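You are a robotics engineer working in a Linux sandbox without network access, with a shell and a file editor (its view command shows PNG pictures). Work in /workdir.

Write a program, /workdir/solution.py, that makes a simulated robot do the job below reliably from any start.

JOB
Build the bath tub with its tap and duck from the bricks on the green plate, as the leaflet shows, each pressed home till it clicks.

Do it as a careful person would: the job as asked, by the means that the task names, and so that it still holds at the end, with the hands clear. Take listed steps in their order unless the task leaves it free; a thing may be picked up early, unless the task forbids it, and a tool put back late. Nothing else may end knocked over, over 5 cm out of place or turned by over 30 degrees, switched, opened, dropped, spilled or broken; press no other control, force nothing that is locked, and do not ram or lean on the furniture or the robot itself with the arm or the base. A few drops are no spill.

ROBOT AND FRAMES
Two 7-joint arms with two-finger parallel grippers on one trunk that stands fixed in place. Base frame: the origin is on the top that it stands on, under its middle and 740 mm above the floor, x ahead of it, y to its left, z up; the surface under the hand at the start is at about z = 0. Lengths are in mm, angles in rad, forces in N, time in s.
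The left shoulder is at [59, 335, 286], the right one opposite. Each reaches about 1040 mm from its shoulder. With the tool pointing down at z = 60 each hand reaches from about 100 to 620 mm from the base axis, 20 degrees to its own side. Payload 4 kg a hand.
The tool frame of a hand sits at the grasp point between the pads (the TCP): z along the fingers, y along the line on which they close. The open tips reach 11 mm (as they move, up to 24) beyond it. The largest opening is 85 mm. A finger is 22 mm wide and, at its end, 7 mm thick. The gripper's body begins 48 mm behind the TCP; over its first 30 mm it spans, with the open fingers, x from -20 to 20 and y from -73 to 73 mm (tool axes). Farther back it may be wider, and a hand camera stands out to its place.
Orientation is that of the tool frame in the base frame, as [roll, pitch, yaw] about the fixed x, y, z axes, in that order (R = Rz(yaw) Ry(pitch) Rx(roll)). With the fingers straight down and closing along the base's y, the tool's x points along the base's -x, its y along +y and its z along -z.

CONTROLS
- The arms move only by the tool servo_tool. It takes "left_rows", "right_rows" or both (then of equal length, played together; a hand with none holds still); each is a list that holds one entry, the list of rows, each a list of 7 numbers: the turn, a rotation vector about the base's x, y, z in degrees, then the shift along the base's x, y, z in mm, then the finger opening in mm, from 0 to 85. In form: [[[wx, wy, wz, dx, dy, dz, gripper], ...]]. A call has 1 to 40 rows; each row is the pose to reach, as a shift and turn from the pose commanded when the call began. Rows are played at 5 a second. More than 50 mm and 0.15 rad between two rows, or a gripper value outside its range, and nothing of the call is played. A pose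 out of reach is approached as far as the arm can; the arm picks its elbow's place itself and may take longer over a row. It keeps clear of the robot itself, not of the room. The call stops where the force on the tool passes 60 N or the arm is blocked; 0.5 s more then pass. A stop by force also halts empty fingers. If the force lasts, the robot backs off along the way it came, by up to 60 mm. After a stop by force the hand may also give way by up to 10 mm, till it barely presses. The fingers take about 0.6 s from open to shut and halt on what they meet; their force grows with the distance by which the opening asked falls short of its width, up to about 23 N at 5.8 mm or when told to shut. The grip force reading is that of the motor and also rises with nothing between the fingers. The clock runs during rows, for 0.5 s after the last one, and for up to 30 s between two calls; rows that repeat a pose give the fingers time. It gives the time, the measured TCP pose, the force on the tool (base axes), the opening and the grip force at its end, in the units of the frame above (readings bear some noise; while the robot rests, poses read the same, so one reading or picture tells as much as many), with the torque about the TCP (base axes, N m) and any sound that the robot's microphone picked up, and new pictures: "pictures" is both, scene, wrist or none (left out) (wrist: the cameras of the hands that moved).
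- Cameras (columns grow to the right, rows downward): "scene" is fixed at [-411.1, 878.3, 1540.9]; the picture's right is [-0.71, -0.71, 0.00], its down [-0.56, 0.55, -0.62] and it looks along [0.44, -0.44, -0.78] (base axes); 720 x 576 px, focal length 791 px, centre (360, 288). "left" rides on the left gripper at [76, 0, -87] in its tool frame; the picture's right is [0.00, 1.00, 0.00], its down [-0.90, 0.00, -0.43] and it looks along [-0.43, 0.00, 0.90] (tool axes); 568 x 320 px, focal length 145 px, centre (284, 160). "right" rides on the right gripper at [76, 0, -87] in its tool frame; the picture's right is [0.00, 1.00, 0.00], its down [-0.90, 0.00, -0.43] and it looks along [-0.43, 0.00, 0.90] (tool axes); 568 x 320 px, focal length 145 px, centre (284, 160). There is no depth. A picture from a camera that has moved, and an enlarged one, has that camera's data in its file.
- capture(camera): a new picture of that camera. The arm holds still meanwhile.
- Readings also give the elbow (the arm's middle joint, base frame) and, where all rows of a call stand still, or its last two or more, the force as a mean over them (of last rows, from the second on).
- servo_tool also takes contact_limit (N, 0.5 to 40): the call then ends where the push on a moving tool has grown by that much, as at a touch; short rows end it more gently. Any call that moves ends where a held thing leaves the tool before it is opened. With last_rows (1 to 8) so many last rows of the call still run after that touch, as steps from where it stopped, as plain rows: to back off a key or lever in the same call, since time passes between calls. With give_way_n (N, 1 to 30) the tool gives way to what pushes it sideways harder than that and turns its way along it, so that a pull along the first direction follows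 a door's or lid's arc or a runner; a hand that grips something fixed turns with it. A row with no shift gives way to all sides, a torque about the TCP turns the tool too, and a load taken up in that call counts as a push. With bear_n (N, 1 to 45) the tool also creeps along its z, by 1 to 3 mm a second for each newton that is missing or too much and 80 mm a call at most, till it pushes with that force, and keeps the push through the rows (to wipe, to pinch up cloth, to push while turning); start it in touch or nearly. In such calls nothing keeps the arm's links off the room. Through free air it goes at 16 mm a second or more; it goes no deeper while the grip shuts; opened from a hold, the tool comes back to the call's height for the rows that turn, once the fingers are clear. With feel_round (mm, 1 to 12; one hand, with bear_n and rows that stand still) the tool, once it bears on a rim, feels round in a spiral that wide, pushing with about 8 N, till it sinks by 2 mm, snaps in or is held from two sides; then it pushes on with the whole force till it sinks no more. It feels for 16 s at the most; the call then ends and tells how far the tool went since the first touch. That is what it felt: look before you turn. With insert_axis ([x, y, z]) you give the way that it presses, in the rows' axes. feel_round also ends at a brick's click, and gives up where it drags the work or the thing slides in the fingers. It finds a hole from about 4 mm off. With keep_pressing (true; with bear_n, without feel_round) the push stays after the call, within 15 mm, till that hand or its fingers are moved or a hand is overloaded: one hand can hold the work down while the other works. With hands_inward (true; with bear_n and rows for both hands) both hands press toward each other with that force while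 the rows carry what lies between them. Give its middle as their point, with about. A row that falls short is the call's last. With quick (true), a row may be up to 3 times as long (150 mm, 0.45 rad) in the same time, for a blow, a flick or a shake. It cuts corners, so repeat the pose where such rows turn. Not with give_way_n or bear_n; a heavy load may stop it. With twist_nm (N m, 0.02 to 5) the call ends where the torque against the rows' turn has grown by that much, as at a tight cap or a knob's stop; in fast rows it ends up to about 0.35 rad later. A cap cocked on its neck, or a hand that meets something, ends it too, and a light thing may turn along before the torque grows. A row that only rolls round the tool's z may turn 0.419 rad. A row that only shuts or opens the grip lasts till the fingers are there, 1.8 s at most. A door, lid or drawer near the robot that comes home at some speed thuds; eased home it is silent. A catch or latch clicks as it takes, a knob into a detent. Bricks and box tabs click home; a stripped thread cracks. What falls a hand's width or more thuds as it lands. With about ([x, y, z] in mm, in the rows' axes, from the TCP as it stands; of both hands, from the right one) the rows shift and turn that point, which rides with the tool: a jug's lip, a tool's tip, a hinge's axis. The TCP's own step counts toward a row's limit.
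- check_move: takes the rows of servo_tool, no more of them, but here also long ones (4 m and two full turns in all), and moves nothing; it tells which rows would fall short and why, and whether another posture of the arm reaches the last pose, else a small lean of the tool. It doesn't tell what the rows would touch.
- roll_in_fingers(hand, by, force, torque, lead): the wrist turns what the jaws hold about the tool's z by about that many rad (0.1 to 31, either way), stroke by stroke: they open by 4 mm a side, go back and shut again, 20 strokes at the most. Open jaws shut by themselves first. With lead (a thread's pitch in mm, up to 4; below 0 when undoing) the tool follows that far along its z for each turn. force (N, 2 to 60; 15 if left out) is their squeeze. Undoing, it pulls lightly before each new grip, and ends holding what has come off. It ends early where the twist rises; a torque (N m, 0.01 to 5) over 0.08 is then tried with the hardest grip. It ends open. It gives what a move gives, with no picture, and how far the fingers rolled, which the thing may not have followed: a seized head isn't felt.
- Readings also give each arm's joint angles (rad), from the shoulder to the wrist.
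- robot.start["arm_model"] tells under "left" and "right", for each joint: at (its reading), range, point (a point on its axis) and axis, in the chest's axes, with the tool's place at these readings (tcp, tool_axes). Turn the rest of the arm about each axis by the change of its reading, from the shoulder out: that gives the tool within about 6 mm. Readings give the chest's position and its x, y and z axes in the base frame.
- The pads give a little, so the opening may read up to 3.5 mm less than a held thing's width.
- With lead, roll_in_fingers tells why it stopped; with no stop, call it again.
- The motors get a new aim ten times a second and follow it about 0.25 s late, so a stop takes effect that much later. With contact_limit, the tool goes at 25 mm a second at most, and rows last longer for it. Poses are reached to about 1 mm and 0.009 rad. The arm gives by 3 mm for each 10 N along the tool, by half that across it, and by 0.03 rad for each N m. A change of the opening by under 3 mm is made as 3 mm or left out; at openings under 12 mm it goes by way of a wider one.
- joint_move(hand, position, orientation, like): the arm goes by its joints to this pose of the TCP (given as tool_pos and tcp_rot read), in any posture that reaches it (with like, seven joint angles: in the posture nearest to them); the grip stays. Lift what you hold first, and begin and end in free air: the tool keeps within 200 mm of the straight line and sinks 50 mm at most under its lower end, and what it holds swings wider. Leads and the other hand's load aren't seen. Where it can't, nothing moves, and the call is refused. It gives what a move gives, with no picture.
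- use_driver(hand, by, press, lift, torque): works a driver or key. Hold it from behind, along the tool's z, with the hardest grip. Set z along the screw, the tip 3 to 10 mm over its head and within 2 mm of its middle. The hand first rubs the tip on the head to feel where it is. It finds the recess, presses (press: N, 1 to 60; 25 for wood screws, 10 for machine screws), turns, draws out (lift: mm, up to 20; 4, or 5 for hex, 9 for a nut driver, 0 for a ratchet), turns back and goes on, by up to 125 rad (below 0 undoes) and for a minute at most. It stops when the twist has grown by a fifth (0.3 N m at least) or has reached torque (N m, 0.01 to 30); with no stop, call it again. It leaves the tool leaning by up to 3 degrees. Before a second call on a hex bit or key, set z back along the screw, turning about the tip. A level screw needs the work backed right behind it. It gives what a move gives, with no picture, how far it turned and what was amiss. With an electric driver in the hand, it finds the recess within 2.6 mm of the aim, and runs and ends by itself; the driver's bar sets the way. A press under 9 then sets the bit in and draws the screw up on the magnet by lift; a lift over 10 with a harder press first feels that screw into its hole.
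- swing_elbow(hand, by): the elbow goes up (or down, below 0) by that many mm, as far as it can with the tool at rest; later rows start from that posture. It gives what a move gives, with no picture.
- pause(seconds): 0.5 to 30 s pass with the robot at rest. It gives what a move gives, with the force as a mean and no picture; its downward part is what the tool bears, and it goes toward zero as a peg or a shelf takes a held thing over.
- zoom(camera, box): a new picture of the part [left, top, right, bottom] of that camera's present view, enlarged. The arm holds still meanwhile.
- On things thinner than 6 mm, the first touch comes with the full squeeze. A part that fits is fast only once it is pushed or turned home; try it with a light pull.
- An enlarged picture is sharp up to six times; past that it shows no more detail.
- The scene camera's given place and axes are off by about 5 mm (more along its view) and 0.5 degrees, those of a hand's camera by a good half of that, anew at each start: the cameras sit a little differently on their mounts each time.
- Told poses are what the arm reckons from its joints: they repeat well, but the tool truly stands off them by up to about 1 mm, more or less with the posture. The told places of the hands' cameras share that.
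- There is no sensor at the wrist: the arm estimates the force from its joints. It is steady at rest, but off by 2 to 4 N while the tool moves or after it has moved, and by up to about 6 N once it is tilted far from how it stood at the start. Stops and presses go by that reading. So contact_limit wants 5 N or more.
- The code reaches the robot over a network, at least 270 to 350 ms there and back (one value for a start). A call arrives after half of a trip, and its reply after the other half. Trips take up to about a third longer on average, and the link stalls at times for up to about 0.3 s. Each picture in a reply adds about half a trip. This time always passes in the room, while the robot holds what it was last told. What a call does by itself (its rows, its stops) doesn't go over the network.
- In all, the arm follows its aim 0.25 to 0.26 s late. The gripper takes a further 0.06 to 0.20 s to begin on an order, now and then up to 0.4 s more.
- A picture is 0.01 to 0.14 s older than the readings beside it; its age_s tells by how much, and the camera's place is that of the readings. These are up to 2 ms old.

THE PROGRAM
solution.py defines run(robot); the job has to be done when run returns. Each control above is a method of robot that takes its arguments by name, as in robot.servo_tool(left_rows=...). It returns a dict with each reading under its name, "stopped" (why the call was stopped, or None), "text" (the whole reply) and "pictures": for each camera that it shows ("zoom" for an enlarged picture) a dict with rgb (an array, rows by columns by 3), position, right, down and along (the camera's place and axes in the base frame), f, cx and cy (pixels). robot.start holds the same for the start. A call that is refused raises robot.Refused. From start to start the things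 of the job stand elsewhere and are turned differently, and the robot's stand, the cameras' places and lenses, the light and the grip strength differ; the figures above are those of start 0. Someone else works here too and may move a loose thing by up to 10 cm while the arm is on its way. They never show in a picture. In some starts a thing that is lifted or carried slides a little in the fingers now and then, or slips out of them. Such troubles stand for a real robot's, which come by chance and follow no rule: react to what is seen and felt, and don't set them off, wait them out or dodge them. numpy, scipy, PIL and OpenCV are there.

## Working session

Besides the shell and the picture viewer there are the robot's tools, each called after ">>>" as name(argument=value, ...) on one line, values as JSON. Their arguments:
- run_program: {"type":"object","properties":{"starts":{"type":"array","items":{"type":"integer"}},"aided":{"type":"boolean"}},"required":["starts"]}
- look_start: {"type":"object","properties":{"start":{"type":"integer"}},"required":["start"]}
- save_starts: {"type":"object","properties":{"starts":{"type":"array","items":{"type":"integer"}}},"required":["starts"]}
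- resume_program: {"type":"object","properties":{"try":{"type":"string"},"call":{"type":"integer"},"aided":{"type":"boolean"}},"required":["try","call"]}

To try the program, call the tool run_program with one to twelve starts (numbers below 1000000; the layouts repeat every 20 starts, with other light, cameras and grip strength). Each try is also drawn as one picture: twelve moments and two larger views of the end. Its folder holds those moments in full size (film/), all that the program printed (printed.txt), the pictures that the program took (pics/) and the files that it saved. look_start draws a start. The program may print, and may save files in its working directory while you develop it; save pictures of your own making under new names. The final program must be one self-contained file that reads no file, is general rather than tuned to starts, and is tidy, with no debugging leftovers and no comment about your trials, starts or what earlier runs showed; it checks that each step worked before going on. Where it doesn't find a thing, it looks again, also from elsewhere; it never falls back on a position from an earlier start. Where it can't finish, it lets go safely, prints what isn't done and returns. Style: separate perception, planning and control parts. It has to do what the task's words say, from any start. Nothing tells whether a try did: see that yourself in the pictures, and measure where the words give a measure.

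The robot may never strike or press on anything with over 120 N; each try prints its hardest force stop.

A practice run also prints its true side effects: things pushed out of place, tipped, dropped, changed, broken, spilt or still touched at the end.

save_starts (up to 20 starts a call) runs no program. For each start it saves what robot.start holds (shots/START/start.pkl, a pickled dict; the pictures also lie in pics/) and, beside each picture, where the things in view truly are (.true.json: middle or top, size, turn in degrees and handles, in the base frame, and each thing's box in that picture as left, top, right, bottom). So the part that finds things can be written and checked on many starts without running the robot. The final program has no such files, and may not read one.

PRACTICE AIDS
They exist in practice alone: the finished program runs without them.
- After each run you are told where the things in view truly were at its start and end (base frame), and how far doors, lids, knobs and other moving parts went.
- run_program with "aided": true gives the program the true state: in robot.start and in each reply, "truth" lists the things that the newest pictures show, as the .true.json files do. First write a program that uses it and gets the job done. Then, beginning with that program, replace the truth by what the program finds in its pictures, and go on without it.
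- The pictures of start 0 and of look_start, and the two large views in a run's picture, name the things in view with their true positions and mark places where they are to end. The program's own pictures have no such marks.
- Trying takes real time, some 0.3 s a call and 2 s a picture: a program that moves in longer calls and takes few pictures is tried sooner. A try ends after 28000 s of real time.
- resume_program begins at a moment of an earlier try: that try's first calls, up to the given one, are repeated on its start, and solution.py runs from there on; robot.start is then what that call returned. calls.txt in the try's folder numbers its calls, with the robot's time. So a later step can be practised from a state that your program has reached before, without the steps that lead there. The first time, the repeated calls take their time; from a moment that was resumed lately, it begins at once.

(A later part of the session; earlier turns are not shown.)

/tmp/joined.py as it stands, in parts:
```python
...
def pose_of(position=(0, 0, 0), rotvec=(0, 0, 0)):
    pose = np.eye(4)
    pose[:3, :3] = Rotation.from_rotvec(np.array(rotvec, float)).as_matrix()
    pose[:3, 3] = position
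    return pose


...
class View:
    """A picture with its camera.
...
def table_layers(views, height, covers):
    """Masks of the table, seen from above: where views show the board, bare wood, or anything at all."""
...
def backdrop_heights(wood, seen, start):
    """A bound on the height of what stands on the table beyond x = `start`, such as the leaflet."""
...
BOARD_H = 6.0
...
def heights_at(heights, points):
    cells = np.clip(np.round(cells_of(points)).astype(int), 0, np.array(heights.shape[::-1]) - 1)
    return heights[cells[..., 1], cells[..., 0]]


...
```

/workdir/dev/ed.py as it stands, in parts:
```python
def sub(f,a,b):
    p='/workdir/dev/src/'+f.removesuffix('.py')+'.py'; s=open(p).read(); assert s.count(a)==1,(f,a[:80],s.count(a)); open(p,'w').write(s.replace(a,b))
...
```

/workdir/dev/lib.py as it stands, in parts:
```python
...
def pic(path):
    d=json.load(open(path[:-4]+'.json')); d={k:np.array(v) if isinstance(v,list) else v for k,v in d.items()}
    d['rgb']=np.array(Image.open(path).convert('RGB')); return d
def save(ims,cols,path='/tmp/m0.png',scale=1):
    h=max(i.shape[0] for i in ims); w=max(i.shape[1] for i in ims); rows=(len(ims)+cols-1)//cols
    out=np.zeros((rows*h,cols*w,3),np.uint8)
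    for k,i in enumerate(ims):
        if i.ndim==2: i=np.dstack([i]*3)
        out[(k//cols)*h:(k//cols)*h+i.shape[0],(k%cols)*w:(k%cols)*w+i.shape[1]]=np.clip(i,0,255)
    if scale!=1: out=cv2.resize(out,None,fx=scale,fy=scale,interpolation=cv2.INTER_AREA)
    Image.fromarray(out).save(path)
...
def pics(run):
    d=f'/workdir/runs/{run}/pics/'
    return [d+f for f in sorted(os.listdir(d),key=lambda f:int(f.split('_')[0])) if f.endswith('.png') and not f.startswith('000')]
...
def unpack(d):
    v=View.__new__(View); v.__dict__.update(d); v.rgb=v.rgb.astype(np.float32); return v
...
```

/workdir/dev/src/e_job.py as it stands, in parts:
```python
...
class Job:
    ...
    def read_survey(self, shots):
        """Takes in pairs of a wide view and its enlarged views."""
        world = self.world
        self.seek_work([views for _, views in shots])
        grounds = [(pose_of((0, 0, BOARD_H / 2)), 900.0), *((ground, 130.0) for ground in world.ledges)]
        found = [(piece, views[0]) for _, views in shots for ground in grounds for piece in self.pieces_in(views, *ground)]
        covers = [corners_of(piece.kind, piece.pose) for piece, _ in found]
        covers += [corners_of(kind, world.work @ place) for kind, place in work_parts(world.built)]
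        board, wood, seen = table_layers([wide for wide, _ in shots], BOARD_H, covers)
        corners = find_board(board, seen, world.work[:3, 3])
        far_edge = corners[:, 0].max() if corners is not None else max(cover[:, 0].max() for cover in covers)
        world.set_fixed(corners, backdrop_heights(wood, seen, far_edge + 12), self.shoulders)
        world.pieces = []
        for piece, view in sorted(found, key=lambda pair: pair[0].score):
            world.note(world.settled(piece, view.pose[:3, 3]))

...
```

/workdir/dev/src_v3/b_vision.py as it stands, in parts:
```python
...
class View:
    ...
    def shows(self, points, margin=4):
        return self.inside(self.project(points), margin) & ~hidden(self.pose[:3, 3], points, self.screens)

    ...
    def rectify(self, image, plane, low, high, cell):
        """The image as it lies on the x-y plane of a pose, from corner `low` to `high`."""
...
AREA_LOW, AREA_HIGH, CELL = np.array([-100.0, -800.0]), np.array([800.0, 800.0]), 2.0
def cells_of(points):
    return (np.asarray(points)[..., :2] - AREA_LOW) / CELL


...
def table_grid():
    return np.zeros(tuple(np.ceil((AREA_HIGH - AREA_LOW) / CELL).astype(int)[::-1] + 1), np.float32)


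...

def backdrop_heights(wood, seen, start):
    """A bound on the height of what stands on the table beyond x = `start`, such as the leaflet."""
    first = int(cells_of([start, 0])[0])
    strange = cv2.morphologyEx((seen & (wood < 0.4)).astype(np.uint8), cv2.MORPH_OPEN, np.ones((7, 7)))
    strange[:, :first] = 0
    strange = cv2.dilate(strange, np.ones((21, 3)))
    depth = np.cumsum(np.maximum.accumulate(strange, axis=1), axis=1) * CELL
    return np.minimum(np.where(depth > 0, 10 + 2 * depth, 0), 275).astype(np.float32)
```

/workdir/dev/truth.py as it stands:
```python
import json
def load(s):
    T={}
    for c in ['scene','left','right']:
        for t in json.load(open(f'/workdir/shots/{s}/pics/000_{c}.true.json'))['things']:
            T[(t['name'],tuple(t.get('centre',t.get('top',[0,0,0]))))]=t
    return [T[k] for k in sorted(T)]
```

```bash
cd /workdir; cat dev/lib.py; cat dev/x_gather.py; cat dev/debug.py; ls runs | tail -20
```

```text
import sys,glob,json,re,os
sys.path.insert(0,'/workdir/dev')
import numpy as np, cv2
from PIL import Image
src=''.join(open(f).read() for f in sorted(glob.glob('/workdir/dev/src/*.py')))
exec(compile(src,'/tmp/joined.py','exec'),globals()); open('/tmp/joined.py','w').write(src)
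def pic(path):
    d=json.load(open(path[:-4]+'.json')); d={k:np.array(v) if isinstance(v,list) else v for k,v in d.items()}
    d['rgb']=np.array(Image.open(path).convert('RGB')); return d
def save(ims,cols,path='/tmp/m0.png',scale=1):
    h=max(i.shape[0] for i in ims); w=max(i.shape[1] for i in ims); rows=(len(ims)+cols-1)//cols
    out=np.zeros((rows*h,cols*w,3),np.uint8)
    for k,i in enumerate(ims):
        if i.ndim==2: i=np.dstack([i]*3)
        out[(k//cols)*h:(k//cols)*h+i.shape[0],(k%cols)*w:(k%cols)*w+i.shape[1]]=np.clip(i,0,255)
    if scale!=1: out=cv2.resize(out,None,fx=scale,fy=scale,interpolation=cv2.INTER_AREA)
    Image.fromarray(out).save(path)
def stitch(ps):
    x0=[-p['cx'] for p in ps]; y0=[-p['cy'] for p in ps]; X=min(x0); Y=min(y0)
    out=np.zeros((int(round(max(y0)-Y))+320,int(round(max(x0)-X))+568,3),np.uint8)
    for p,x,y in zip(ps,x0,y0): out[int(round(y-Y)):int(round(y-Y))+320,int(round(x-X)):int(round(x-X))+568]=p['rgb']
    return dict(ps[0],rgb=out,cx=-X,cy=-Y)
def pics(run):
    d=f'/workdir/runs/{run}/pics/'
    return [d+f for f in sorted(os.listdir(d),key=lambda f:int(f.split('_')[0])) if f.endswith('.png') and not f.startswith('000')]
def draw(view,parts,pose,scale=2):
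    im=cv2.resize(view.rgb,None,fx=scale,fy=scale,interpolation=cv2.INTER_CUBIC).clip(0,255).astype(np.uint8)
    rows=visible_edges(view,parts,pose)
    for p in (view.project(apply(pose,rows[:,:3]))+.5)*scale-.5: cv2.circle(im,tuple(np.round(p*8).astype(int)),8,(0,255,0),-1,cv2.LINE_AA,3)
    return im
def mounts(run):
    out=[]
    for l in open(f'/workdir/runs/{run}/log.txt'):
        m=re.search(r'MOUNT (\[.*?\]) r(\[.*?\])',l)
        if m: out.append(pose_of(eval(m.group(1)),np.radians(eval(m.group(2)))))
    return dict(r=out[0],l=out[1])
def tool_at(run,call):
    last=None
    for l in open(f'/workdir/runs/{run}/log.txt'):
        m=re.match(r'\[(\d+) .*?\]   \. ([lr]) .*? -> (\[.*?\]) yaw(\S+) .* o(\S+) ',l)
        if m and int(m.group(1))<=call: last=m
    return last.group(2),float(last.group(5))
CAM=np.eye(4); CAM[:3,:3]=np.array([[0,1,0],[-0.9,0,-0.43],[-0.43,0,0.9]]).T; CAM[:3,:3]=Rotation.from_matrix(CAM[:3,:3]).as_matrix(); CAM[:3,3]=[76,0,-87]
def views_at(run,call,ordinals):
    side,op=tool_at(run,call); P=pics(run); vs=[]
    for i in ordinals:
        p=pic(P[i-1]); tool=View(p).told@inverse(CAM)
        vs.append(View(p,mounts(run)[side],[(tool,lo-1.5,hi+1.5) for lo,hi in hand_boxes(op)[:-1]]))
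    return vs,tool
def show(p): return f"{np.round(p[:3,3],2).tolist()} r{np.round(np.degrees(rotvec_of(p)),1).tolist()}"
def unpack(d):
    v=View.__new__(View); v.__dict__.update(d); v.rgb=v.rgb.astype(np.float32); return v
NAMES={'pink round':FOOT,'white two-by-eight':WHITE_8,'white two-by-four':WHITE_4,'white two-by-two':WHITE_2,'light blue':WATER,'grey round':PIPE,'grey two-by-three':SPOUT,'yellow two-by-three':BODY,'orange':BEAK,'yellow two-by-two':HEAD}
def kind_of(t): return next((k for n,k in NAMES.items() if t['name'].startswith(n)),None)
def crop(views,point,half=60,out=200):
    v=views[0]; p=stitch([dict(rgb=w.rgb.astype(np.uint8),cx=w.centre[0]+.5,cy=w.centre[1]+.5) for w in views]); px=v.project(np.array(point,float))-v.centre+[p['cx'],p['cy']]
    s=half/v.pixel_size(np.array(point,float))*2/out
    return cv2.warpAffine(p['rgb'],np.array([[s,0,px[0]-s*out/2],[0,s,px[1]-s*out/2]]),(out,out),flags=cv2.WARP_INVERSE_MAP|cv2.INTER_LINEAR)

def _pack(view):
    v = copy.copy(view); v.rgb = v.rgb.astype(np.uint8); v._edges = None
    return v.__dict__

def run(robot):
    global release_cost, MODEL
    job = Job(robot); _S["job"] = job; world = job.world
    rng = np.random.default_rng(int(abs(robot.start["left_tool_pos"][0] * 1000 + robot.start["truth"][0]["centre"][0] * 7 + robot.start["truth"][1]["centre"][1])))
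    count = int(rng.choice([0, 1, 3, 4, 6, 8]))
    job.take_stock()
    while world.built < count:
        try: job.advance()
        except Setback: job.take_stock()
    todo = list(world.pieces); rng.shuffle(todo); onwork = 0
    fallen = Piece.fallen; Piece.fallen = property(lambda self: True)
    for piece in todo:
        want = rng.choice([-0.35, -0.35, -0.35, 0.1, 0.4])
        release_cost = lambda kind, pose: 30 * abs(pose[2, 2] - want)
        try:
            grasp = best_grasp(world, job.arms, [piece], False)
            if grasp is None: continue
            arm = grasp.arm
            job.travel(arm, grasp.hover, grasp.opening); job.pick(grasp)
            spot = plan_set_down(world, job.arms, arm, piece.kind, grasp.hold, grasp.width)
            lift = rng.choice([1, 15, 30, 45])
            if onwork < 3 and rng.random() < 0.6:
                for _ in range(60):
                    p = apply(world.work, [rng.uniform(-95, 95), rng.uniform(-50, 50), 0]); cand = pose_of((*p[:2], 0), (0, 0, rng.uniform(-3, 3)))
                    h = world.heights(grow=5, grow_work=5); tool = cand @ inverse(grasp.hold)
                    up = 8 - min(clearance(h, tool, hand_points(round(grasp.width + 14))), clearance(h, cand, footprint(piece.kind, 5)))
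                    if arm.reach.strain(raised(tool, up), raised(tool, up + 60)) < 1.0:
                        spot, lift, onwork = raised(cand, up), 1, onwork + 1; break
            tool = raised(spot, lift) @ inverse(grasp.hold)
            job.travel(arm, raised(tool, 40)); arm.go(tool, contact_limit=8)
            _log("DROP", piece.kind.name, want, lift, _p(spot)); arm.release(14); arm.rise(50)
            world.pieces.append(Piece(piece.kind, spot)); add_piece(world.fixed, piece.kind, raised(spot, 20), 10)
        except Setback as e:
            for arm in job.arms:
                if arm.load: arm.release(14)
    Piece.fallen = fallen
    data = dict(built=world.built, shots=[], near=[]); truth = {}
    for lookout in LOOKOUTS[:2]:
        job.go_to_lookouts(*lookout)
        for arm in job.arms:
            wide = arm.look_wide()
            for t in _S["truth"]: truth[t["name"], tuple(np.round(np.array(t["centre"]) / 6))] = t
            data["shots"].append((_pack(wide), [_pack(v) for v in arm.look(Arm.FAR_TILES)]))
    job.seek_work([arm.look(Arm.FAR_TILES)])
    data.update(truth=list(truth.values()), work=world.work, board=world.board)
    for t in truth.values():
        if t["tilt"] > 20 and ("brick" in t["name"] or "building" in t["name"]) and "leaflet" not in t["name"]:
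            looks = []
            for _ in range(2):
                try:
                    heights, options = world.heights(grow=10, grow_work=10), []
                    for arm, quarter in itertools.product(job.arms, range(4)):
                        pose = hand_pose(*t["centre"][:2], t["centre"][2] + 100, quarter * math.pi / 2) @ pose_of((-12, 0, 0))
                        pose = raised(pose, max(0.0, 25 - clearance(heights, pose, hand_points(85))))
                        options.append((arm.reach.strain(pose) + 5 * world.times_tried(pose) + gap_between(arm.pose, pose)[0] / 200, arm, pose))
                    _, arm, pose = min(options, key=lambda option: option[0]); world.tried.append(pose)
                    job.travel(arm, pose, 85.0); looks.append([_pack(v) for v in arm.look()])
                except Setback: pass
            data["near"].append((t, looks))
    pickle.dump(data, open("data.pkl", "wb"))
    _log("END")


# ---------------------------------------------------------------- dev logging (not in the final file)
import functools, time, traceback, pickle
np.set_printoptions(precision=2, suppress=True, linewidth=220)
_LOG = open("log.txt", "w"); _S = dict(n=0, clock=0, pics=0, truth=None, job=None)
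def _log(*a): print(f"[{_S['n']} {_S['clock']:.0f}s p{_S['pics']}]", *a, file=_LOG, flush=True)
def _p(pose): return f"{np.round(pose[:3,3],1).tolist()} yaw{math.degrees(yaw_of(pose)):.1f} t{math.degrees(tilt_of(pose)):.1f}"
def _d(a, b):
    o = inverse(b) @ a
    return f"{np.round(o[:3,3],2).tolist()} r{np.round(np.degrees(rotvec_of(o)),2).tolist()}"
def _wrap(owner, name, before=None, after=None):
    get = (lambda: owner[name]) if isinstance(owner, dict) else (lambda: getattr(owner, name))
    f = get()
    @functools.wraps(f)
    def g(*a, **k):
        if before: before(*a, **k)
        try: r = f(*a, **k)
        except Setback as e:
            if not getattr(e, "logged", 0): e.logged = 1; _log("SETBACK in", name, ":", e)
            raise
        if after: after(r, *a, **k)
        return r
    owner.__setitem__(name, g) if isinstance(owner, dict) else setattr(owner, name, g)
def _after_call(r, arm, name, **k):
    _S["n"] += 1; _S["clock"] = r.get("clock", _S["clock"])
    if r.get("truth"): _S["truth"] = r["truth"]
    if name == "servo_tool":
        rows = k[arm.side + "_rows"][0]
        _log(f"  . {arm.side[0]} {len(rows)}r {np.round(rows[-1][3:6],1).tolist()} -> {_p(arm.pose)} F{arm.force} o{arm.opening:.1f} g{r.get(arm.side+'_grasp_force')}",
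             r.get("stopped") or "", r.get("heard") or "", (np.round(arm.joints, 1).tolist() if len(rows) > 12 else ""))
    elif name == "joint_move":
        _log("  . joint_move", arm.side, _p(arm.pose), np.round(arm.joints, 1).tolist(), r.get("stopped") or "")
    else:
        _S["pics"] += 1
        if r.get("heard"): _log("  . heard", r["heard"])
_wrap(Arm, "_call", after=_after_call)
def _fit(r, views, parts, pose, prior=None, reaches=None): _S["fit"] = r
_wrap(globals(), "fit_edges", after=_fit)
_wrap(globals(), "track_work", after=lambda r, v, b, last: _log("  work", None if r is None else (_p(r) + " moved " + _d(r, last)), f"{_S['fit'].studs:.2f}/{_S['fit'].outline:.2f} n{_S['fit'].samples}"))
_wrap(globals(), "track_piece", after=lambda r, v, kind, guess: _log("  piece", None if r is None else _d(r.pose, guess), f"{_S['fit'].studs:.2f}/{_S['fit'].outline:.2f} n{_S['fit'].samples}"))
_wrap(globals(), "solve_mount", after=lambda r, s, h: _log("MOUNT", _d(r[0], np.eye(4)), "plate", _p(r[1]), f"misfit {r[2]:.2f}"))
_wrap(globals(), "plan_grasp", after=lambda g, *a: _log("plan", g and f"{g.arm.side} {g.piece.kind.name} at {_p(g.piece.pose)} s{g.piece.score:.2f} direct={g.direct} open{g.opening} tool {_p(g.tool)}"))
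_wrap(globals(), "plan_set_down", after=lambda p, *a: _log("set down at", p is not None and _p(p)))
def _survey(r, job, shots):
    w = job.world
    _log("SURVEY work", _p(w.work), "board", None if w.board is None else w.board.round().tolist(), "missing", [k.name for k in w.missing])
    for p in w.pieces: _log("     -", p.kind.name, _p(p.pose), f"{p.score:.2f}")
_wrap(Job, "read_survey", after=_survey)
_wrap(Job, "sight", after=lambda r, job, arm: _log("  sight: piece in target", _d(arm.pose @ arm.load.hold, job.world.target), "tips in piece", apply(inverse(arm.load.hold), [0, 0, tip_reach(arm.load.width)])))
_wrap(Job, "advance", before=lambda job: _log(f"===== {job.world.built} {MODEL[job.world.built][0].name}"))
_wrap(Job, "secure", before=lambda job, *a: _log("secure; clicks", job.clicks), after=lambda r, job, *a: _log("built", job.world.built))
_wrap(Arm, "press", before=lambda arm, limit, e: _log("press", limit))
for _n in ("take_stock", "pick", "place", "set_down", "push_home", "approach", "calibrate"):
    _wrap(Job, _n, before=functools.partial(lambda n, *a, **k: _log(n), _n))
def _before_release(arm, gap):
    job = _S["job"]
    if BIAS and job.unchecked and job.clicks:
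        try:
            job.sight.__wrapped__(job, arm)
            t = job.world.target; o = inverse(t) @ arm.pose @ arm.load.hold
            _log("BIAS", arm.side, job.world.built, _d(arm.pose @ arm.load.hold, t), "camera at", round(math.degrees(yaw_of(inverse(t) @ arm.pose))))
        except Setback: pass
BIAS = False
_wrap(Arm, "release", before=_before_release)
_wrap(Job, "build", before=lambda job: _S.update(job=job))
_run = run
def run(robot):
    t = time.time()
    try: _run(robot)
    except Exception: _log(traceback.format_exc()); raise
    _log("END real", round(time.time() - t), "cpu", round(time.process_time()))
018_start215
018_start216
018_start218
018_start219
019_start300
019_start301
019_start302
019_start304
019_start306
019_start309
019_start312
019_start314
019_start316
019_start317
020_start103
020_start105
020_start108
020_start110
020_start111
020_start113
```

```bash
cd /workdir; cat > /tmp/t_back.py <<'EOF'
exec(open('/workdir/dev/lib.py').read())
import pickle
ims=[]
for s in (113,103,108):
    d=pickle.load(open(f'/workdir/runs/020_start{s}/data.pkl','rb'))
    wides=[unpack(w) for w,_ in d['shots']]
    board,wood,seen=table_layers(wides,BOARD_H,[])
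    far=d['board'][:,0].max()
    h=backdrop_heights(wood,seen,far+12)
    print(s,far,h.max(),d['board'].round().tolist())
    ims+= [wides[0].rgb, np.rot90(np.dstack([h,wood*255,seen*80])[::-1,:,:][100:700,130:],1)[:320,:568]]
save(ims,2)
EOF
python /tmp/t_back.py; grep -n "SURVEY" runs/020_start113/log.txt | head; grep -n -B6 -A6 "force" runs/020_start113/log.txt | cut -c1-260 | head -60
```

```text
113 494.9440357318724 275.0 [[223.0, 361.0], [495.0, 361.0], [495.0, -359.0], [223.0, -359.0]]
103 493.9262341024621 275.0 [[226.0, 359.0], [494.0, 358.0], [493.0, -359.0], [225.0, -358.0]]
108 495.01192491533243 275.0 [[495.0, 357.0], [492.0, -359.0], [227.0, -358.0], [230.0, 357.0]]
29:[55 94s p32] SURVEY work [356.4, 15.1, 5.3] yaw-92.7 t0.0 board [[223.0, 361.0], [495.0, 361.0], [495.0, -359.0], [223.0, -359.0]] missing []
7-[11 22s p6]   . l 14r [-39.8, 289.7, -13.9] -> [249.6, 559.7, 330.2] yaw48.5 t0.4 F[ 0.5 -0.3  0.9] o85.0 g0.0   [-0.5, -0.0, 0.3, 1.8, 0.0, 1.4, 0.0]
8-[12 27s p6]   . r 17r [70.5, 283.0, -193.4] -> [359.1, 12.9, 150.1] yaw-43.0 t0.3 F[-0.1  0.7 -1.2] o85.0 g0.0   [1.2, 0.5, 0.5, 1.7, -0.3, 1.0, -1.3]
9-[15 33s p8]   . r 22r [-0.1, -0.9, -0.1] -> [359.1, 11.9, 150.4] yaw105.3 t0.3 F[-1.1 -0.4 -2.2] o85.0 g0.1   [0.8, 0.5, -0.1, 1.7, 0.1, 0.9, 0.9]
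10-[16 35s p8]   . r 7r [0.1, 0.6, -0.4] -> [359.3, 12.9, 149.3] yaw140.7 t0.3 F[-0.3  0.3 -2.1] o85.0 g0.1   
11-[19 41s p10]   . r 17r [-0.1, -0.4, 0.7] -> [359.1, 12.4, 150.3] yaw48.5 t0.1 F[-0.1  1.3 -1.9] o85.0 g0.0   [0.9, 0.5, 0.1, 1.7, -0.1, 0.9, 0.1]
12-[22 44s p12]   . r 5r [1.7, 2.7, -96.2] -> [360.4, 14.5, 54.3] yaw48.8 t0.1 F[-0.9 -0.2 -0.8] o0.0 g31.4   
13:[23 46s p12]   . r 9r [0.4, 0.6, -22.2] -> [361.2, 15.3, 40.5] yaw48.8 t0.1 F[ 0.6 -0.1 -0.6] o0.0 g32.1 stopped in row 8 (right hand): the force on the tool changed by as much as was asked; the commanded pose now lies on the row's line, as far along as the
14-[24 48s p12]   . r 4r [0.0, 0.0, 40.0] -> [360.8, 15.2, 80.4] yaw48.8 t0.2 F[ 0.1  0.9 -1.5] o0.0 g31.6   
15-[24 48s p12] MOUNT [-2.87, 0.65, 2.19] r[-0.01, 0.11, 0.12] plate [358.0, 15.5, 6.0] yaw-92.2 t0.0 misfit 0.31
16-[24 48s p12] calibrate
17-[25 55s p12]   . r 29r [-110.9, -575.3, 249.6] -> [250.2, -560.4, 330.1] yaw-48.4 t0.5 F[ 1.4  2.1 -2.7] o0.0 g31.3   [-0.1, -0.1, 0.8, 1.8, 0.0, 1.4, 0.0]
18-[26 61s p12]   . l 24r [171.0, -416.4, -140.4] -> [420.7, 142.6, 189.5] yaw-101.3 t0.1 F[0.6 0.8 2.2] o85.0 g0.0   [0.2, 0.4, -0.4, 1.8, 0.2, 1.0, 1.1]
19-[27 63s p12]   . l 8r [-62.7, -127.1, -39.5] -> [357.5, 16.5, 149.9] yaw-138.2 t0.1 F[1.9 2.2 0.9] o85.0 g0.0   
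20-[30 70s p14]   . l 22r [0.3, -1.1, 0.1] -> [358.1, 14.9, 150.2] yaw9.7 t0.3 F[2.2 1.6 1.2] o85.0 g0.2   [0.9, 0.5, 0.1, 1.8, -0.1, 0.9, -0.9]
21-[31 72s p14]   . l 7r [-0.1, 0.6, -0.2] -> [357.6, 15.8, 150.3] yaw45.4 t0.4 F[1.  0.7 1.3] o85.0 g0.1   
22-[34 77s p16]   . l 17r [0.4, -0.3, -0.3] -> [359.1, 15.6, 149.7] yaw-46.7 t0.3 F[ 1.9 -0.3  0.9] o85.0 g0.1   [0.7, 0.5, -0.1, 1.8, 0.1, 0.9, -0.1]
23-[37 81s p18]   . l 5r [-0.6, -3.5, -93.5] -> [358.1, 11.8, 56.2] yaw-46.6 t0.3 F[1.4 2.1 0.6] o0.0 g31.3   
24:[38 84s p18]   . l 9r [0.4, 0.3, -22.0] -> [358.0, 11.7, 40.7] yaw-46.1 t0.1 F[1.3 1.5 2.9] o0.0 g31.2 stopped in row 8 (left hand): the force on the tool changed by as much as was asked; the commanded pose now lies on the row's line, as far along as the to
25-[39 85s p18]   . l 4r [0.0, 0.0, 40.0] -> [358.5, 11.8, 80.5] yaw-46.1 t0.2 F[1.2 0.1 0.7] o0.0 g31.3   
26-[39 85s p18] MOUNT [-0.58, -0.0, 4.03] r[-0.17, -0.31, -0.14] plate [358.3, 15.0, 6.2] yaw-92.7 t0.0 misfit 0.40
27-[40 89s p18]   . l 17r [-69.5, 258.2, 263.5] -> [288.5, 270.5, 344.1] yaw-0.2 t0.3 F[0.8 0.1 1.1] o85.0 g0.1   [0.4, -0.2, 0.1, 1.9, 0.0, 1.4, -0.3]
28-[41 94s p18]   . r 14r [38.8, 290.4, 13.9] -> [289.2, -269.7, 344.4] yaw0.2 t0.3 F[-0.2  0.2  0.5] o85.0 g0.0   [0.4, -0.2, 0.1, 1.9, 0.0, 1.4, -0.3]
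29-[55 94s p32] SURVEY work [356.4, 15.1, 5.3] yaw-92.7 t0.0 board [[223.0, 361.0], [495.0, 361.0], [495.0, -359.0], [223.0, -359.0]] missing []
30-[55 94s p32]      - grey round brick [228.8, -76.4, 6.0] yaw169.9 t0.0 0.64
--
197-[168 324s p62] set down at [370.0, -160.0, 6.0] yaw91.7 t0.0
198-[169 330s p62]   . l 24r [4.2, 167.9, 129.0] -> [350.2, 40.4, 179.0] yaw-116.9 t70.4 F[ 1.5 -0.8  3.2] o63.6 g38.6   [-0.7, 1.4, -1.4, 1.9, 0.2, 0.8, 1.6]
199-[170 332s p62]   . l 4r [-0.1, -0.2, -39.3] -> [350.2, 40.3, 140.0] yaw-116.0 t69.9 F[ 0.3 -1.3  2.6] o63.6 g38.2   
200-[170 332s p62] DROP light blue 2x4 plate -0.35 1 [342.3, 24.6, 114.7] yaw-26.7 t0.0
201-[171 334s p62]   . l 2r [0.0, 0.0, 0.0] -> [350.2, 40.3, 140.1] yaw-116.0 t69.8 F[ 0.3 -1.2  2.6] o78.0 g0.0   
202-[172 336s p62]   . l 5r [0.0, 0.0, 50.0] -> [350.2, 40.3, 190.2] yaw-116.0 t69.8 F[ 0.  -1.6  4.3] o78.0 g0.1   
203:[173 340s p62]   . l 29r [130.7, 405.6, -127.5] -> [565.0, 139.6, 95.7] yaw-74.8 t40.3 F[-1.4 -0.2  1.7] o78.7 g0.3 stopped in row 13 (left hand): the force on the tool passed its limit at 80 N (the readings are from after the stop); the commanded pose is 
204-[174 346s p62]   . l 21r [-227.6, 46.8, -7.0] -> [336.0, 184.5, 87.6] yaw7.2 t39.9 F[0.9 0.4 3.2] o46.3 g0.1   [0.2, 0.8, -0.0, 1.7, -0.2, 1.3, -0.2]
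205-[174 346s p62] pick
206-[175 348s p62]   . l 3r [1.4, 1.9, -24.9] -> [337.5, 186.3, 62.5] yaw5.6 t40.1 F[ 1.4 -0.4  3.8] o46.3 g0.1   
207-[176 350s p62]   . l 6r [-0.1, 0.1, -23.8] -> [337.8, 186.3, 39.0] yaw5.9 t39.7 F[ 2.8 -0.2  1.9] o46.3 g0.1   
208-[177 352s p62]   . l 2r [0.0, 0.0, 0.0] -> [337.6, 186.4, 38.8] yaw5.9 t39.7 F[ 2.6 -0.2  2.2] o31.7 g38.5   
209-[178 353s p62]   . l 4r [-0.2, 0.0, 23.9] -> [337.8, 186.5, 63.1] yaw6.0 t40.5 F[2.  0.1 3. ] o31.7 g39.0   
```

View /tmp/m0.png

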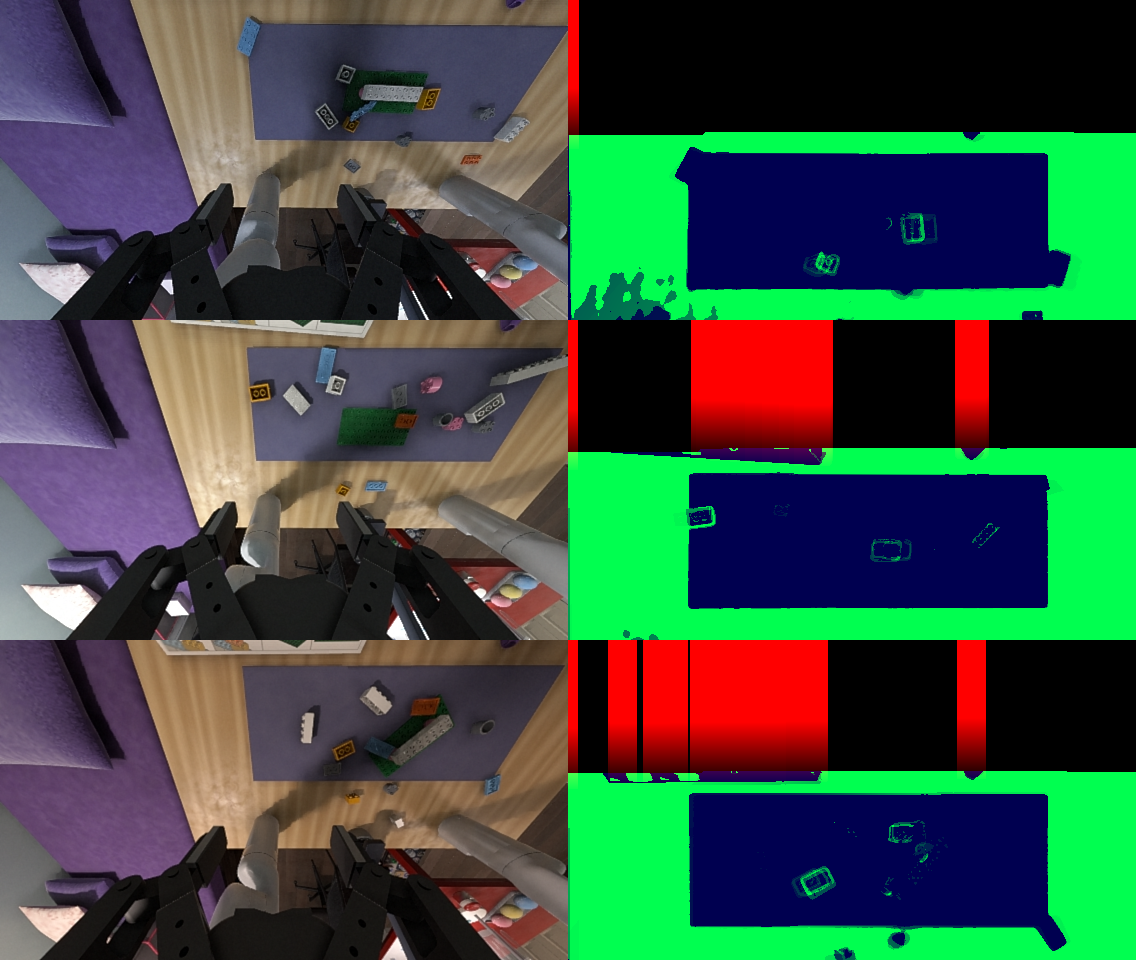

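```bash
cd /workdir; ls runs/020_start113/pics | head -60 | tr '\n' ' '; cat > /tmp/t_b2.py <<'EOF'
exec(open('/workdir/dev/lib.py').read())
P=pics('020_start113')
w=[p for p in P if 'zoom' not in p]
print(w)
ims=[pic(p)['rgb'] for p in w[:4]]
save(ims,2)
wides=[View(pic(p)) for p in w[:2]]
board,wood,seen=table_layers(wides,BOARD_H,[])
h=backdrop_heights(wood,seen,507)
print([[float(heights_at(h,np.array([x,y]))) for x in (520,540,560,600,640)] for y in (60,100,140,200,300)])
EOF
python /tmp/t_b2.py; grep -i leaflet runs/020_start113/*.txt | cut -c1-400 | head
```

```text
000_left.json 000_left.png 000_right.json 000_right.png 000_scene.json 000_scene.png 007_zoom.json 007_zoom.png 008_zoom.json 008_zoom.png 009_zoom.json 009_zoom.png 010_zoom.json 010_zoom.png 011_zoom.json 011_zoom.png 012_zoom.json 012_zoom.png 016_zoom.json 016_zoom.png 017_zoom.json 017_zoom.png 022_zoom.json 022_zoom.png 023_zoom.json 023_zoom.png 026_zoom.json 026_zoom.png 027_zoom.json 027_zoom.png 037_zoom.json 037_zoom.png 038_zoom.json 038_zoom.png 042_zoom.json 042_zoom.png 043_zoom.json 043_zoom.png 046_zoom.json 046_zoom.png 047_zoom.json 047_zoom.png 055_left.json 055_left.png 056_zoom.json 056_zoom.png 058_zoom.json 058_zoom.png 059_zoom.json 059_zoom.png 060_zoom.json 060_zoom.png 061_zoom.json 061_zoom.png 062_zoom.json 062_zoom.png 063_right.json 063_right.png 064_zoom.json 064_zoom.png ['/workdir/runs/020_start113/pics/055_left.png', '/workdir/runs/020_start113/pics/063_right.png', '/workdir/runs/020_start113/pics/245_left.png', '/workdir/runs/020_start113/pics/253_right.png', '/workdir/runs/020_start113/pics/262_left.png', '/workdir/runs/020_start113/pics/269_right.png']
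[[0.0, 0.0, 0.0, 0.0, 0.0], [0.0, 0.0, 0.0, 0.0, 0.0], [0.0, 0.0, 0.0, 0.0, 0.0], [0.0, 0.0, 0.0, 0.0, 0.0], [0.0, 0.0, 0.0, 0.0, 0.0]]
```

View /tmp/m0.png

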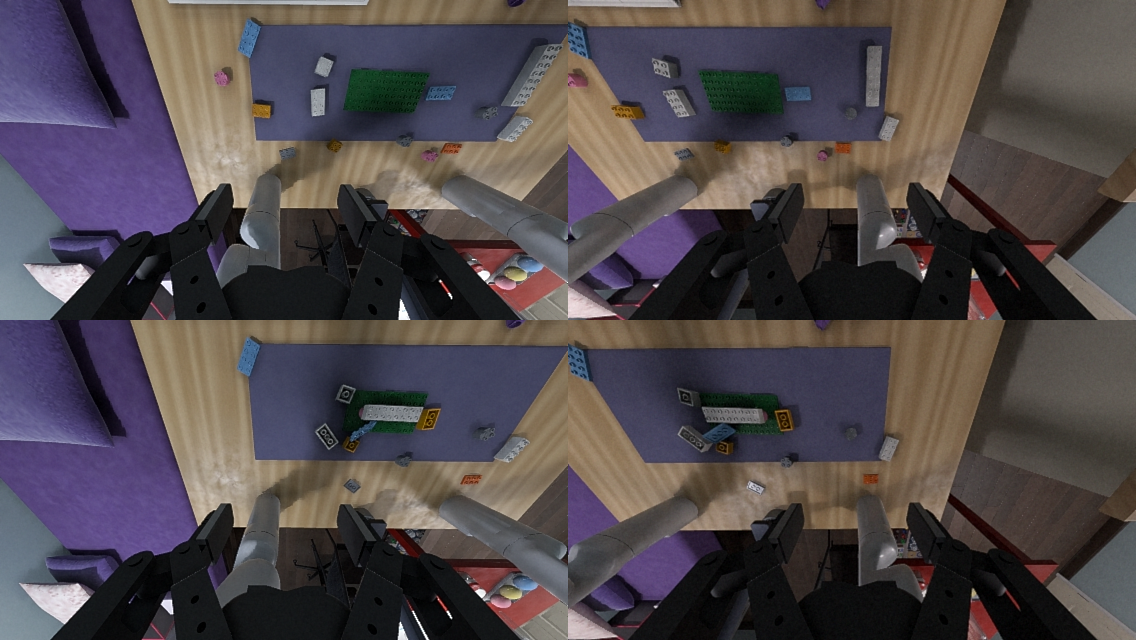

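```bash
cd /workdir; cat dev/t_plan.py; cat dev/t_right.py
```

```text
exec(open('/workdir/dev/lib.py').read())
import pickle,time
from truth import load
NAMES={'pink round':FOOT,'white two-by-eight':WHITE_8,'white two-by-four':WHITE_4,'white two-by-two':WHITE_2,'light blue':WATER,'grey round':PIPE,'grey two-by-three':SPOUT,'yellow two-by-three':BODY,'orange':BEAK,'yellow two-by-two':HEAD}
class A:
    def __init__(s,st,side):
        s.side=side; s.reach=Reach(st,side); s.pose=pose_of((250,560 if side=='left' else -560,330))@turn_z(0.8 if side=='left' else -0.8)@TOOL_DOWN; s.joints=np.zeros(7); s.opening=46
for s in range(20):
    st=pickle.load(open(f'/workdir/shots/{s}/start.pkl','rb')); arms=[A(st,'left'),A(st,'right')]
    w=World(); T=load(s); bd=table_grid()
    for t in T:
        if 'leaflet' in t['name']:
            x0=t['centre'][0]-96
            for k in range(0,140,2): fill(bd,[[x0+k,95],[x0+k,640],[800,640],[800,95]],min(275,10+2*k))
        if 'green' in t['name']: w.work=pose_of((*t['centre'][:2],6),(0,0,math.radians(t['yaw'])))
        for n,k in NAMES.items():
            if t['name'].startswith(n): w.pieces.append(Piece(k,pose_of((*t['centre'][:2],0.0),(0,0,math.radians(t['yaw'])))))
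    w.set_fixed(None,bd,[a.reach.shoulder for a in arms])
    out=[str([k.name for k in w.missing])]; t0=time.time()
    while w.built<14:
        g=plan_grasp(w,arms)
        if g is None: out.append('NONE'); w.built+=1; continue
        r=route(g.arm,g.hover,w.travel_heights())
        w.pieces.remove(g.piece)
        tag=g.arm.side[0].upper()+('' if g.opening==46 else str(g.opening))
        if g.direct: w.built+=1; out.append(tag)
        else:
            g.arm.pose=g.hover
            p=plan_set_down(w,arms,g.arm,g.piece.kind,g.hold,g.width)
            out.append(f"[{tag} lean{math.degrees(tilt_of(g.tool)):.0f} {g.piece.kind.name} {g.piece.pose[:2,3].round().astype(int).tolist()}->{p[:2,3].round().astype(int).tolist()}]")
            w.pieces.append(Piece(g.piece.kind,p))
            g.arm.__init__(st,g.arm.side)
        if len(out)>30: break
    print(s,f'{time.time()-t0:.1f}s',' '.join(out))
exec(open('/workdir/dev/lib.py').read())
import pickle,time
class A:
    def __init__(s,st,side):
        s.side=side; s.reach=Reach(st,side); s.pose=pose_of((250,560 if side=='left' else -560,330))@turn_z(0.8 if side=='left' else -0.8)@TOOL_DOWN; s.joints=np.zeros(7); s.opening=46
st=pickle.load(open(f'/workdir/shots/0/start.pkl','rb')); rng=np.random.default_rng(int(sys.argv[1]))
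for kind in KINDS:
  if kind in (PIPE,HEAD,BEAK): continue
  for name,rv in (('side',(math.pi/2,0,0)),('end',(0,math.pi/2,0)),('over',(math.pi,0,0)),('lean',(0.7,0.3,0))):
    arms=[A(st,'left'),A(st,'right')]; w=World(); w.work=pose_of((350,50,6)); w.set_fixed(None,table_grid(),[a.reach.shoulder for a in arms])
    pose=pose_of((rng.uniform(220,450),rng.choice([-1,1])*rng.uniform(150,400),0),(0,0,rng.uniform(-3,3)))@pose_of(rotvec=rv)
    pose=raised(pose,-corners_of(kind,pose)[:,2].min()); w.pieces=[Piece(kind,pose)]
    t0=time.time(); g=plan_grasp(w,arms); t1=time.time()
    if g is None: print(kind.name,name,'NONE'); continue
    g.arm.pose=g.hover; w.pieces=[]
    p=plan_set_down(w,arms,g.arm,kind,g.hold,g.width); tool=p@inverse(g.hold); true=tool@inverse(g.tool)@pose
    sl=lambda t:math.degrees(math.asin(t[2,0]))
    print(f"{kind.name[-16:]:16} {name} {g.arm.side[0]} w{g.width:.0f} pick{sl(g.tool):.0f} put{sl(tool):.0f} tilt{math.degrees(math.acos(true[2,2])):.0f} tips{apply(inverse(pose)@g.tool,[0,0,tip_reach(g.width)]).round().astype(int)} bend{g.arm.reach.bend(g.tool):.1f},{g.arm.reach.bend(tool):.1f} {t1-t0:.1f}s {time.time()-t1:.1f}s")
```

```bash
cd /workdir; python - <<'EOF'
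import sys; sys.path.insert(0,'/workdir/dev')
from ed import *
sub('b_vision.py','''    """A bound on the height of what stands on the table beyond x = `start`, such as the leaflet."""
    first = int(cells_of([start, 0])[0])
    strange = cv2.morphologyEx((seen & (wood < 0.4)).astype(np.uint8), cv2.MORPH_OPEN, np.ones((7, 7)))
''','''    """A bound on the height of what stands beyond x = `start`, such as the leaflet: wherever no bare wood was seen."""
    first = int(cells_of([start, 0])[0])
    strange = cv2.morphologyEx((wood < 0.4).astype(np.uint8), cv2.MORPH_OPEN, np.ones((7, 7)))
''')
sub('b_vision.py','def backdrop_heights(wood, seen, start):','def backdrop_heights(wood, start):')
sub('e_job.py','backdrop_heights(wood, seen, far_edge + 12)','backdrop_heights(wood, far_edge + 12)')
EOF
cat dev/ed.py; cat > /tmp/t_odd.py <<'EOF'
exec(open('/workdir/dev/lib.py').read())
import pickle
ims=[]
for s in (113,103,108,110):
    d=pickle.load(open(f'/workdir/runs/020_start{s}/data.pkl','rb'))
    for w,tiles in d['shots'][:2]:
        vs=[unpack(t) for t in tiles]
        out=np.zeros((*table_grid().shape,3),np.float32)
        rows, cols = np.indices(table_grid().shape)
        points = np.column_stack([cols.ravel() * CELL + AREA_LOW[0], rows.ravel() * CELL + AREA_LOW[1], np.full(cols.size, 12)])
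        for v in vs:
            flat=v.rectify(cv2.GaussianBlur(v.rgb,(0,0),1.0),pose_of((0,0,12)),AREA_LOW,AREA_HIGH,CELL)
            m=v.shows(points,1).reshape(rows.shape); out[m]=flat[m]
        ims.append(np.rot90(out[::-1][100:700,50:340],1)*1.3)
save(ims,2)
EOF
python /tmp/t_odd.py
```

```text
def sub(f,a,b):
    p='/workdir/dev/src/'+f.removesuffix('.py')+'.py'; s=open(p).read(); assert s.count(a)==1,(f,a[:80],s.count(a)); open(p,'w').write(s.replace(a,b))
def between(f,a,z,b):
    """replace from the start of a up to (not including) z"""
    p='/workdir/dev/src/'+f.removesuffix('.py')+'.py'; s=open(p).read(); assert s.count(a)==1,(f,a,s.count(a)); i=s.index(a); j=s.index(z,i+1) if z else len(s); open(p,'w').write(s[:i]+b+s[j:])
```

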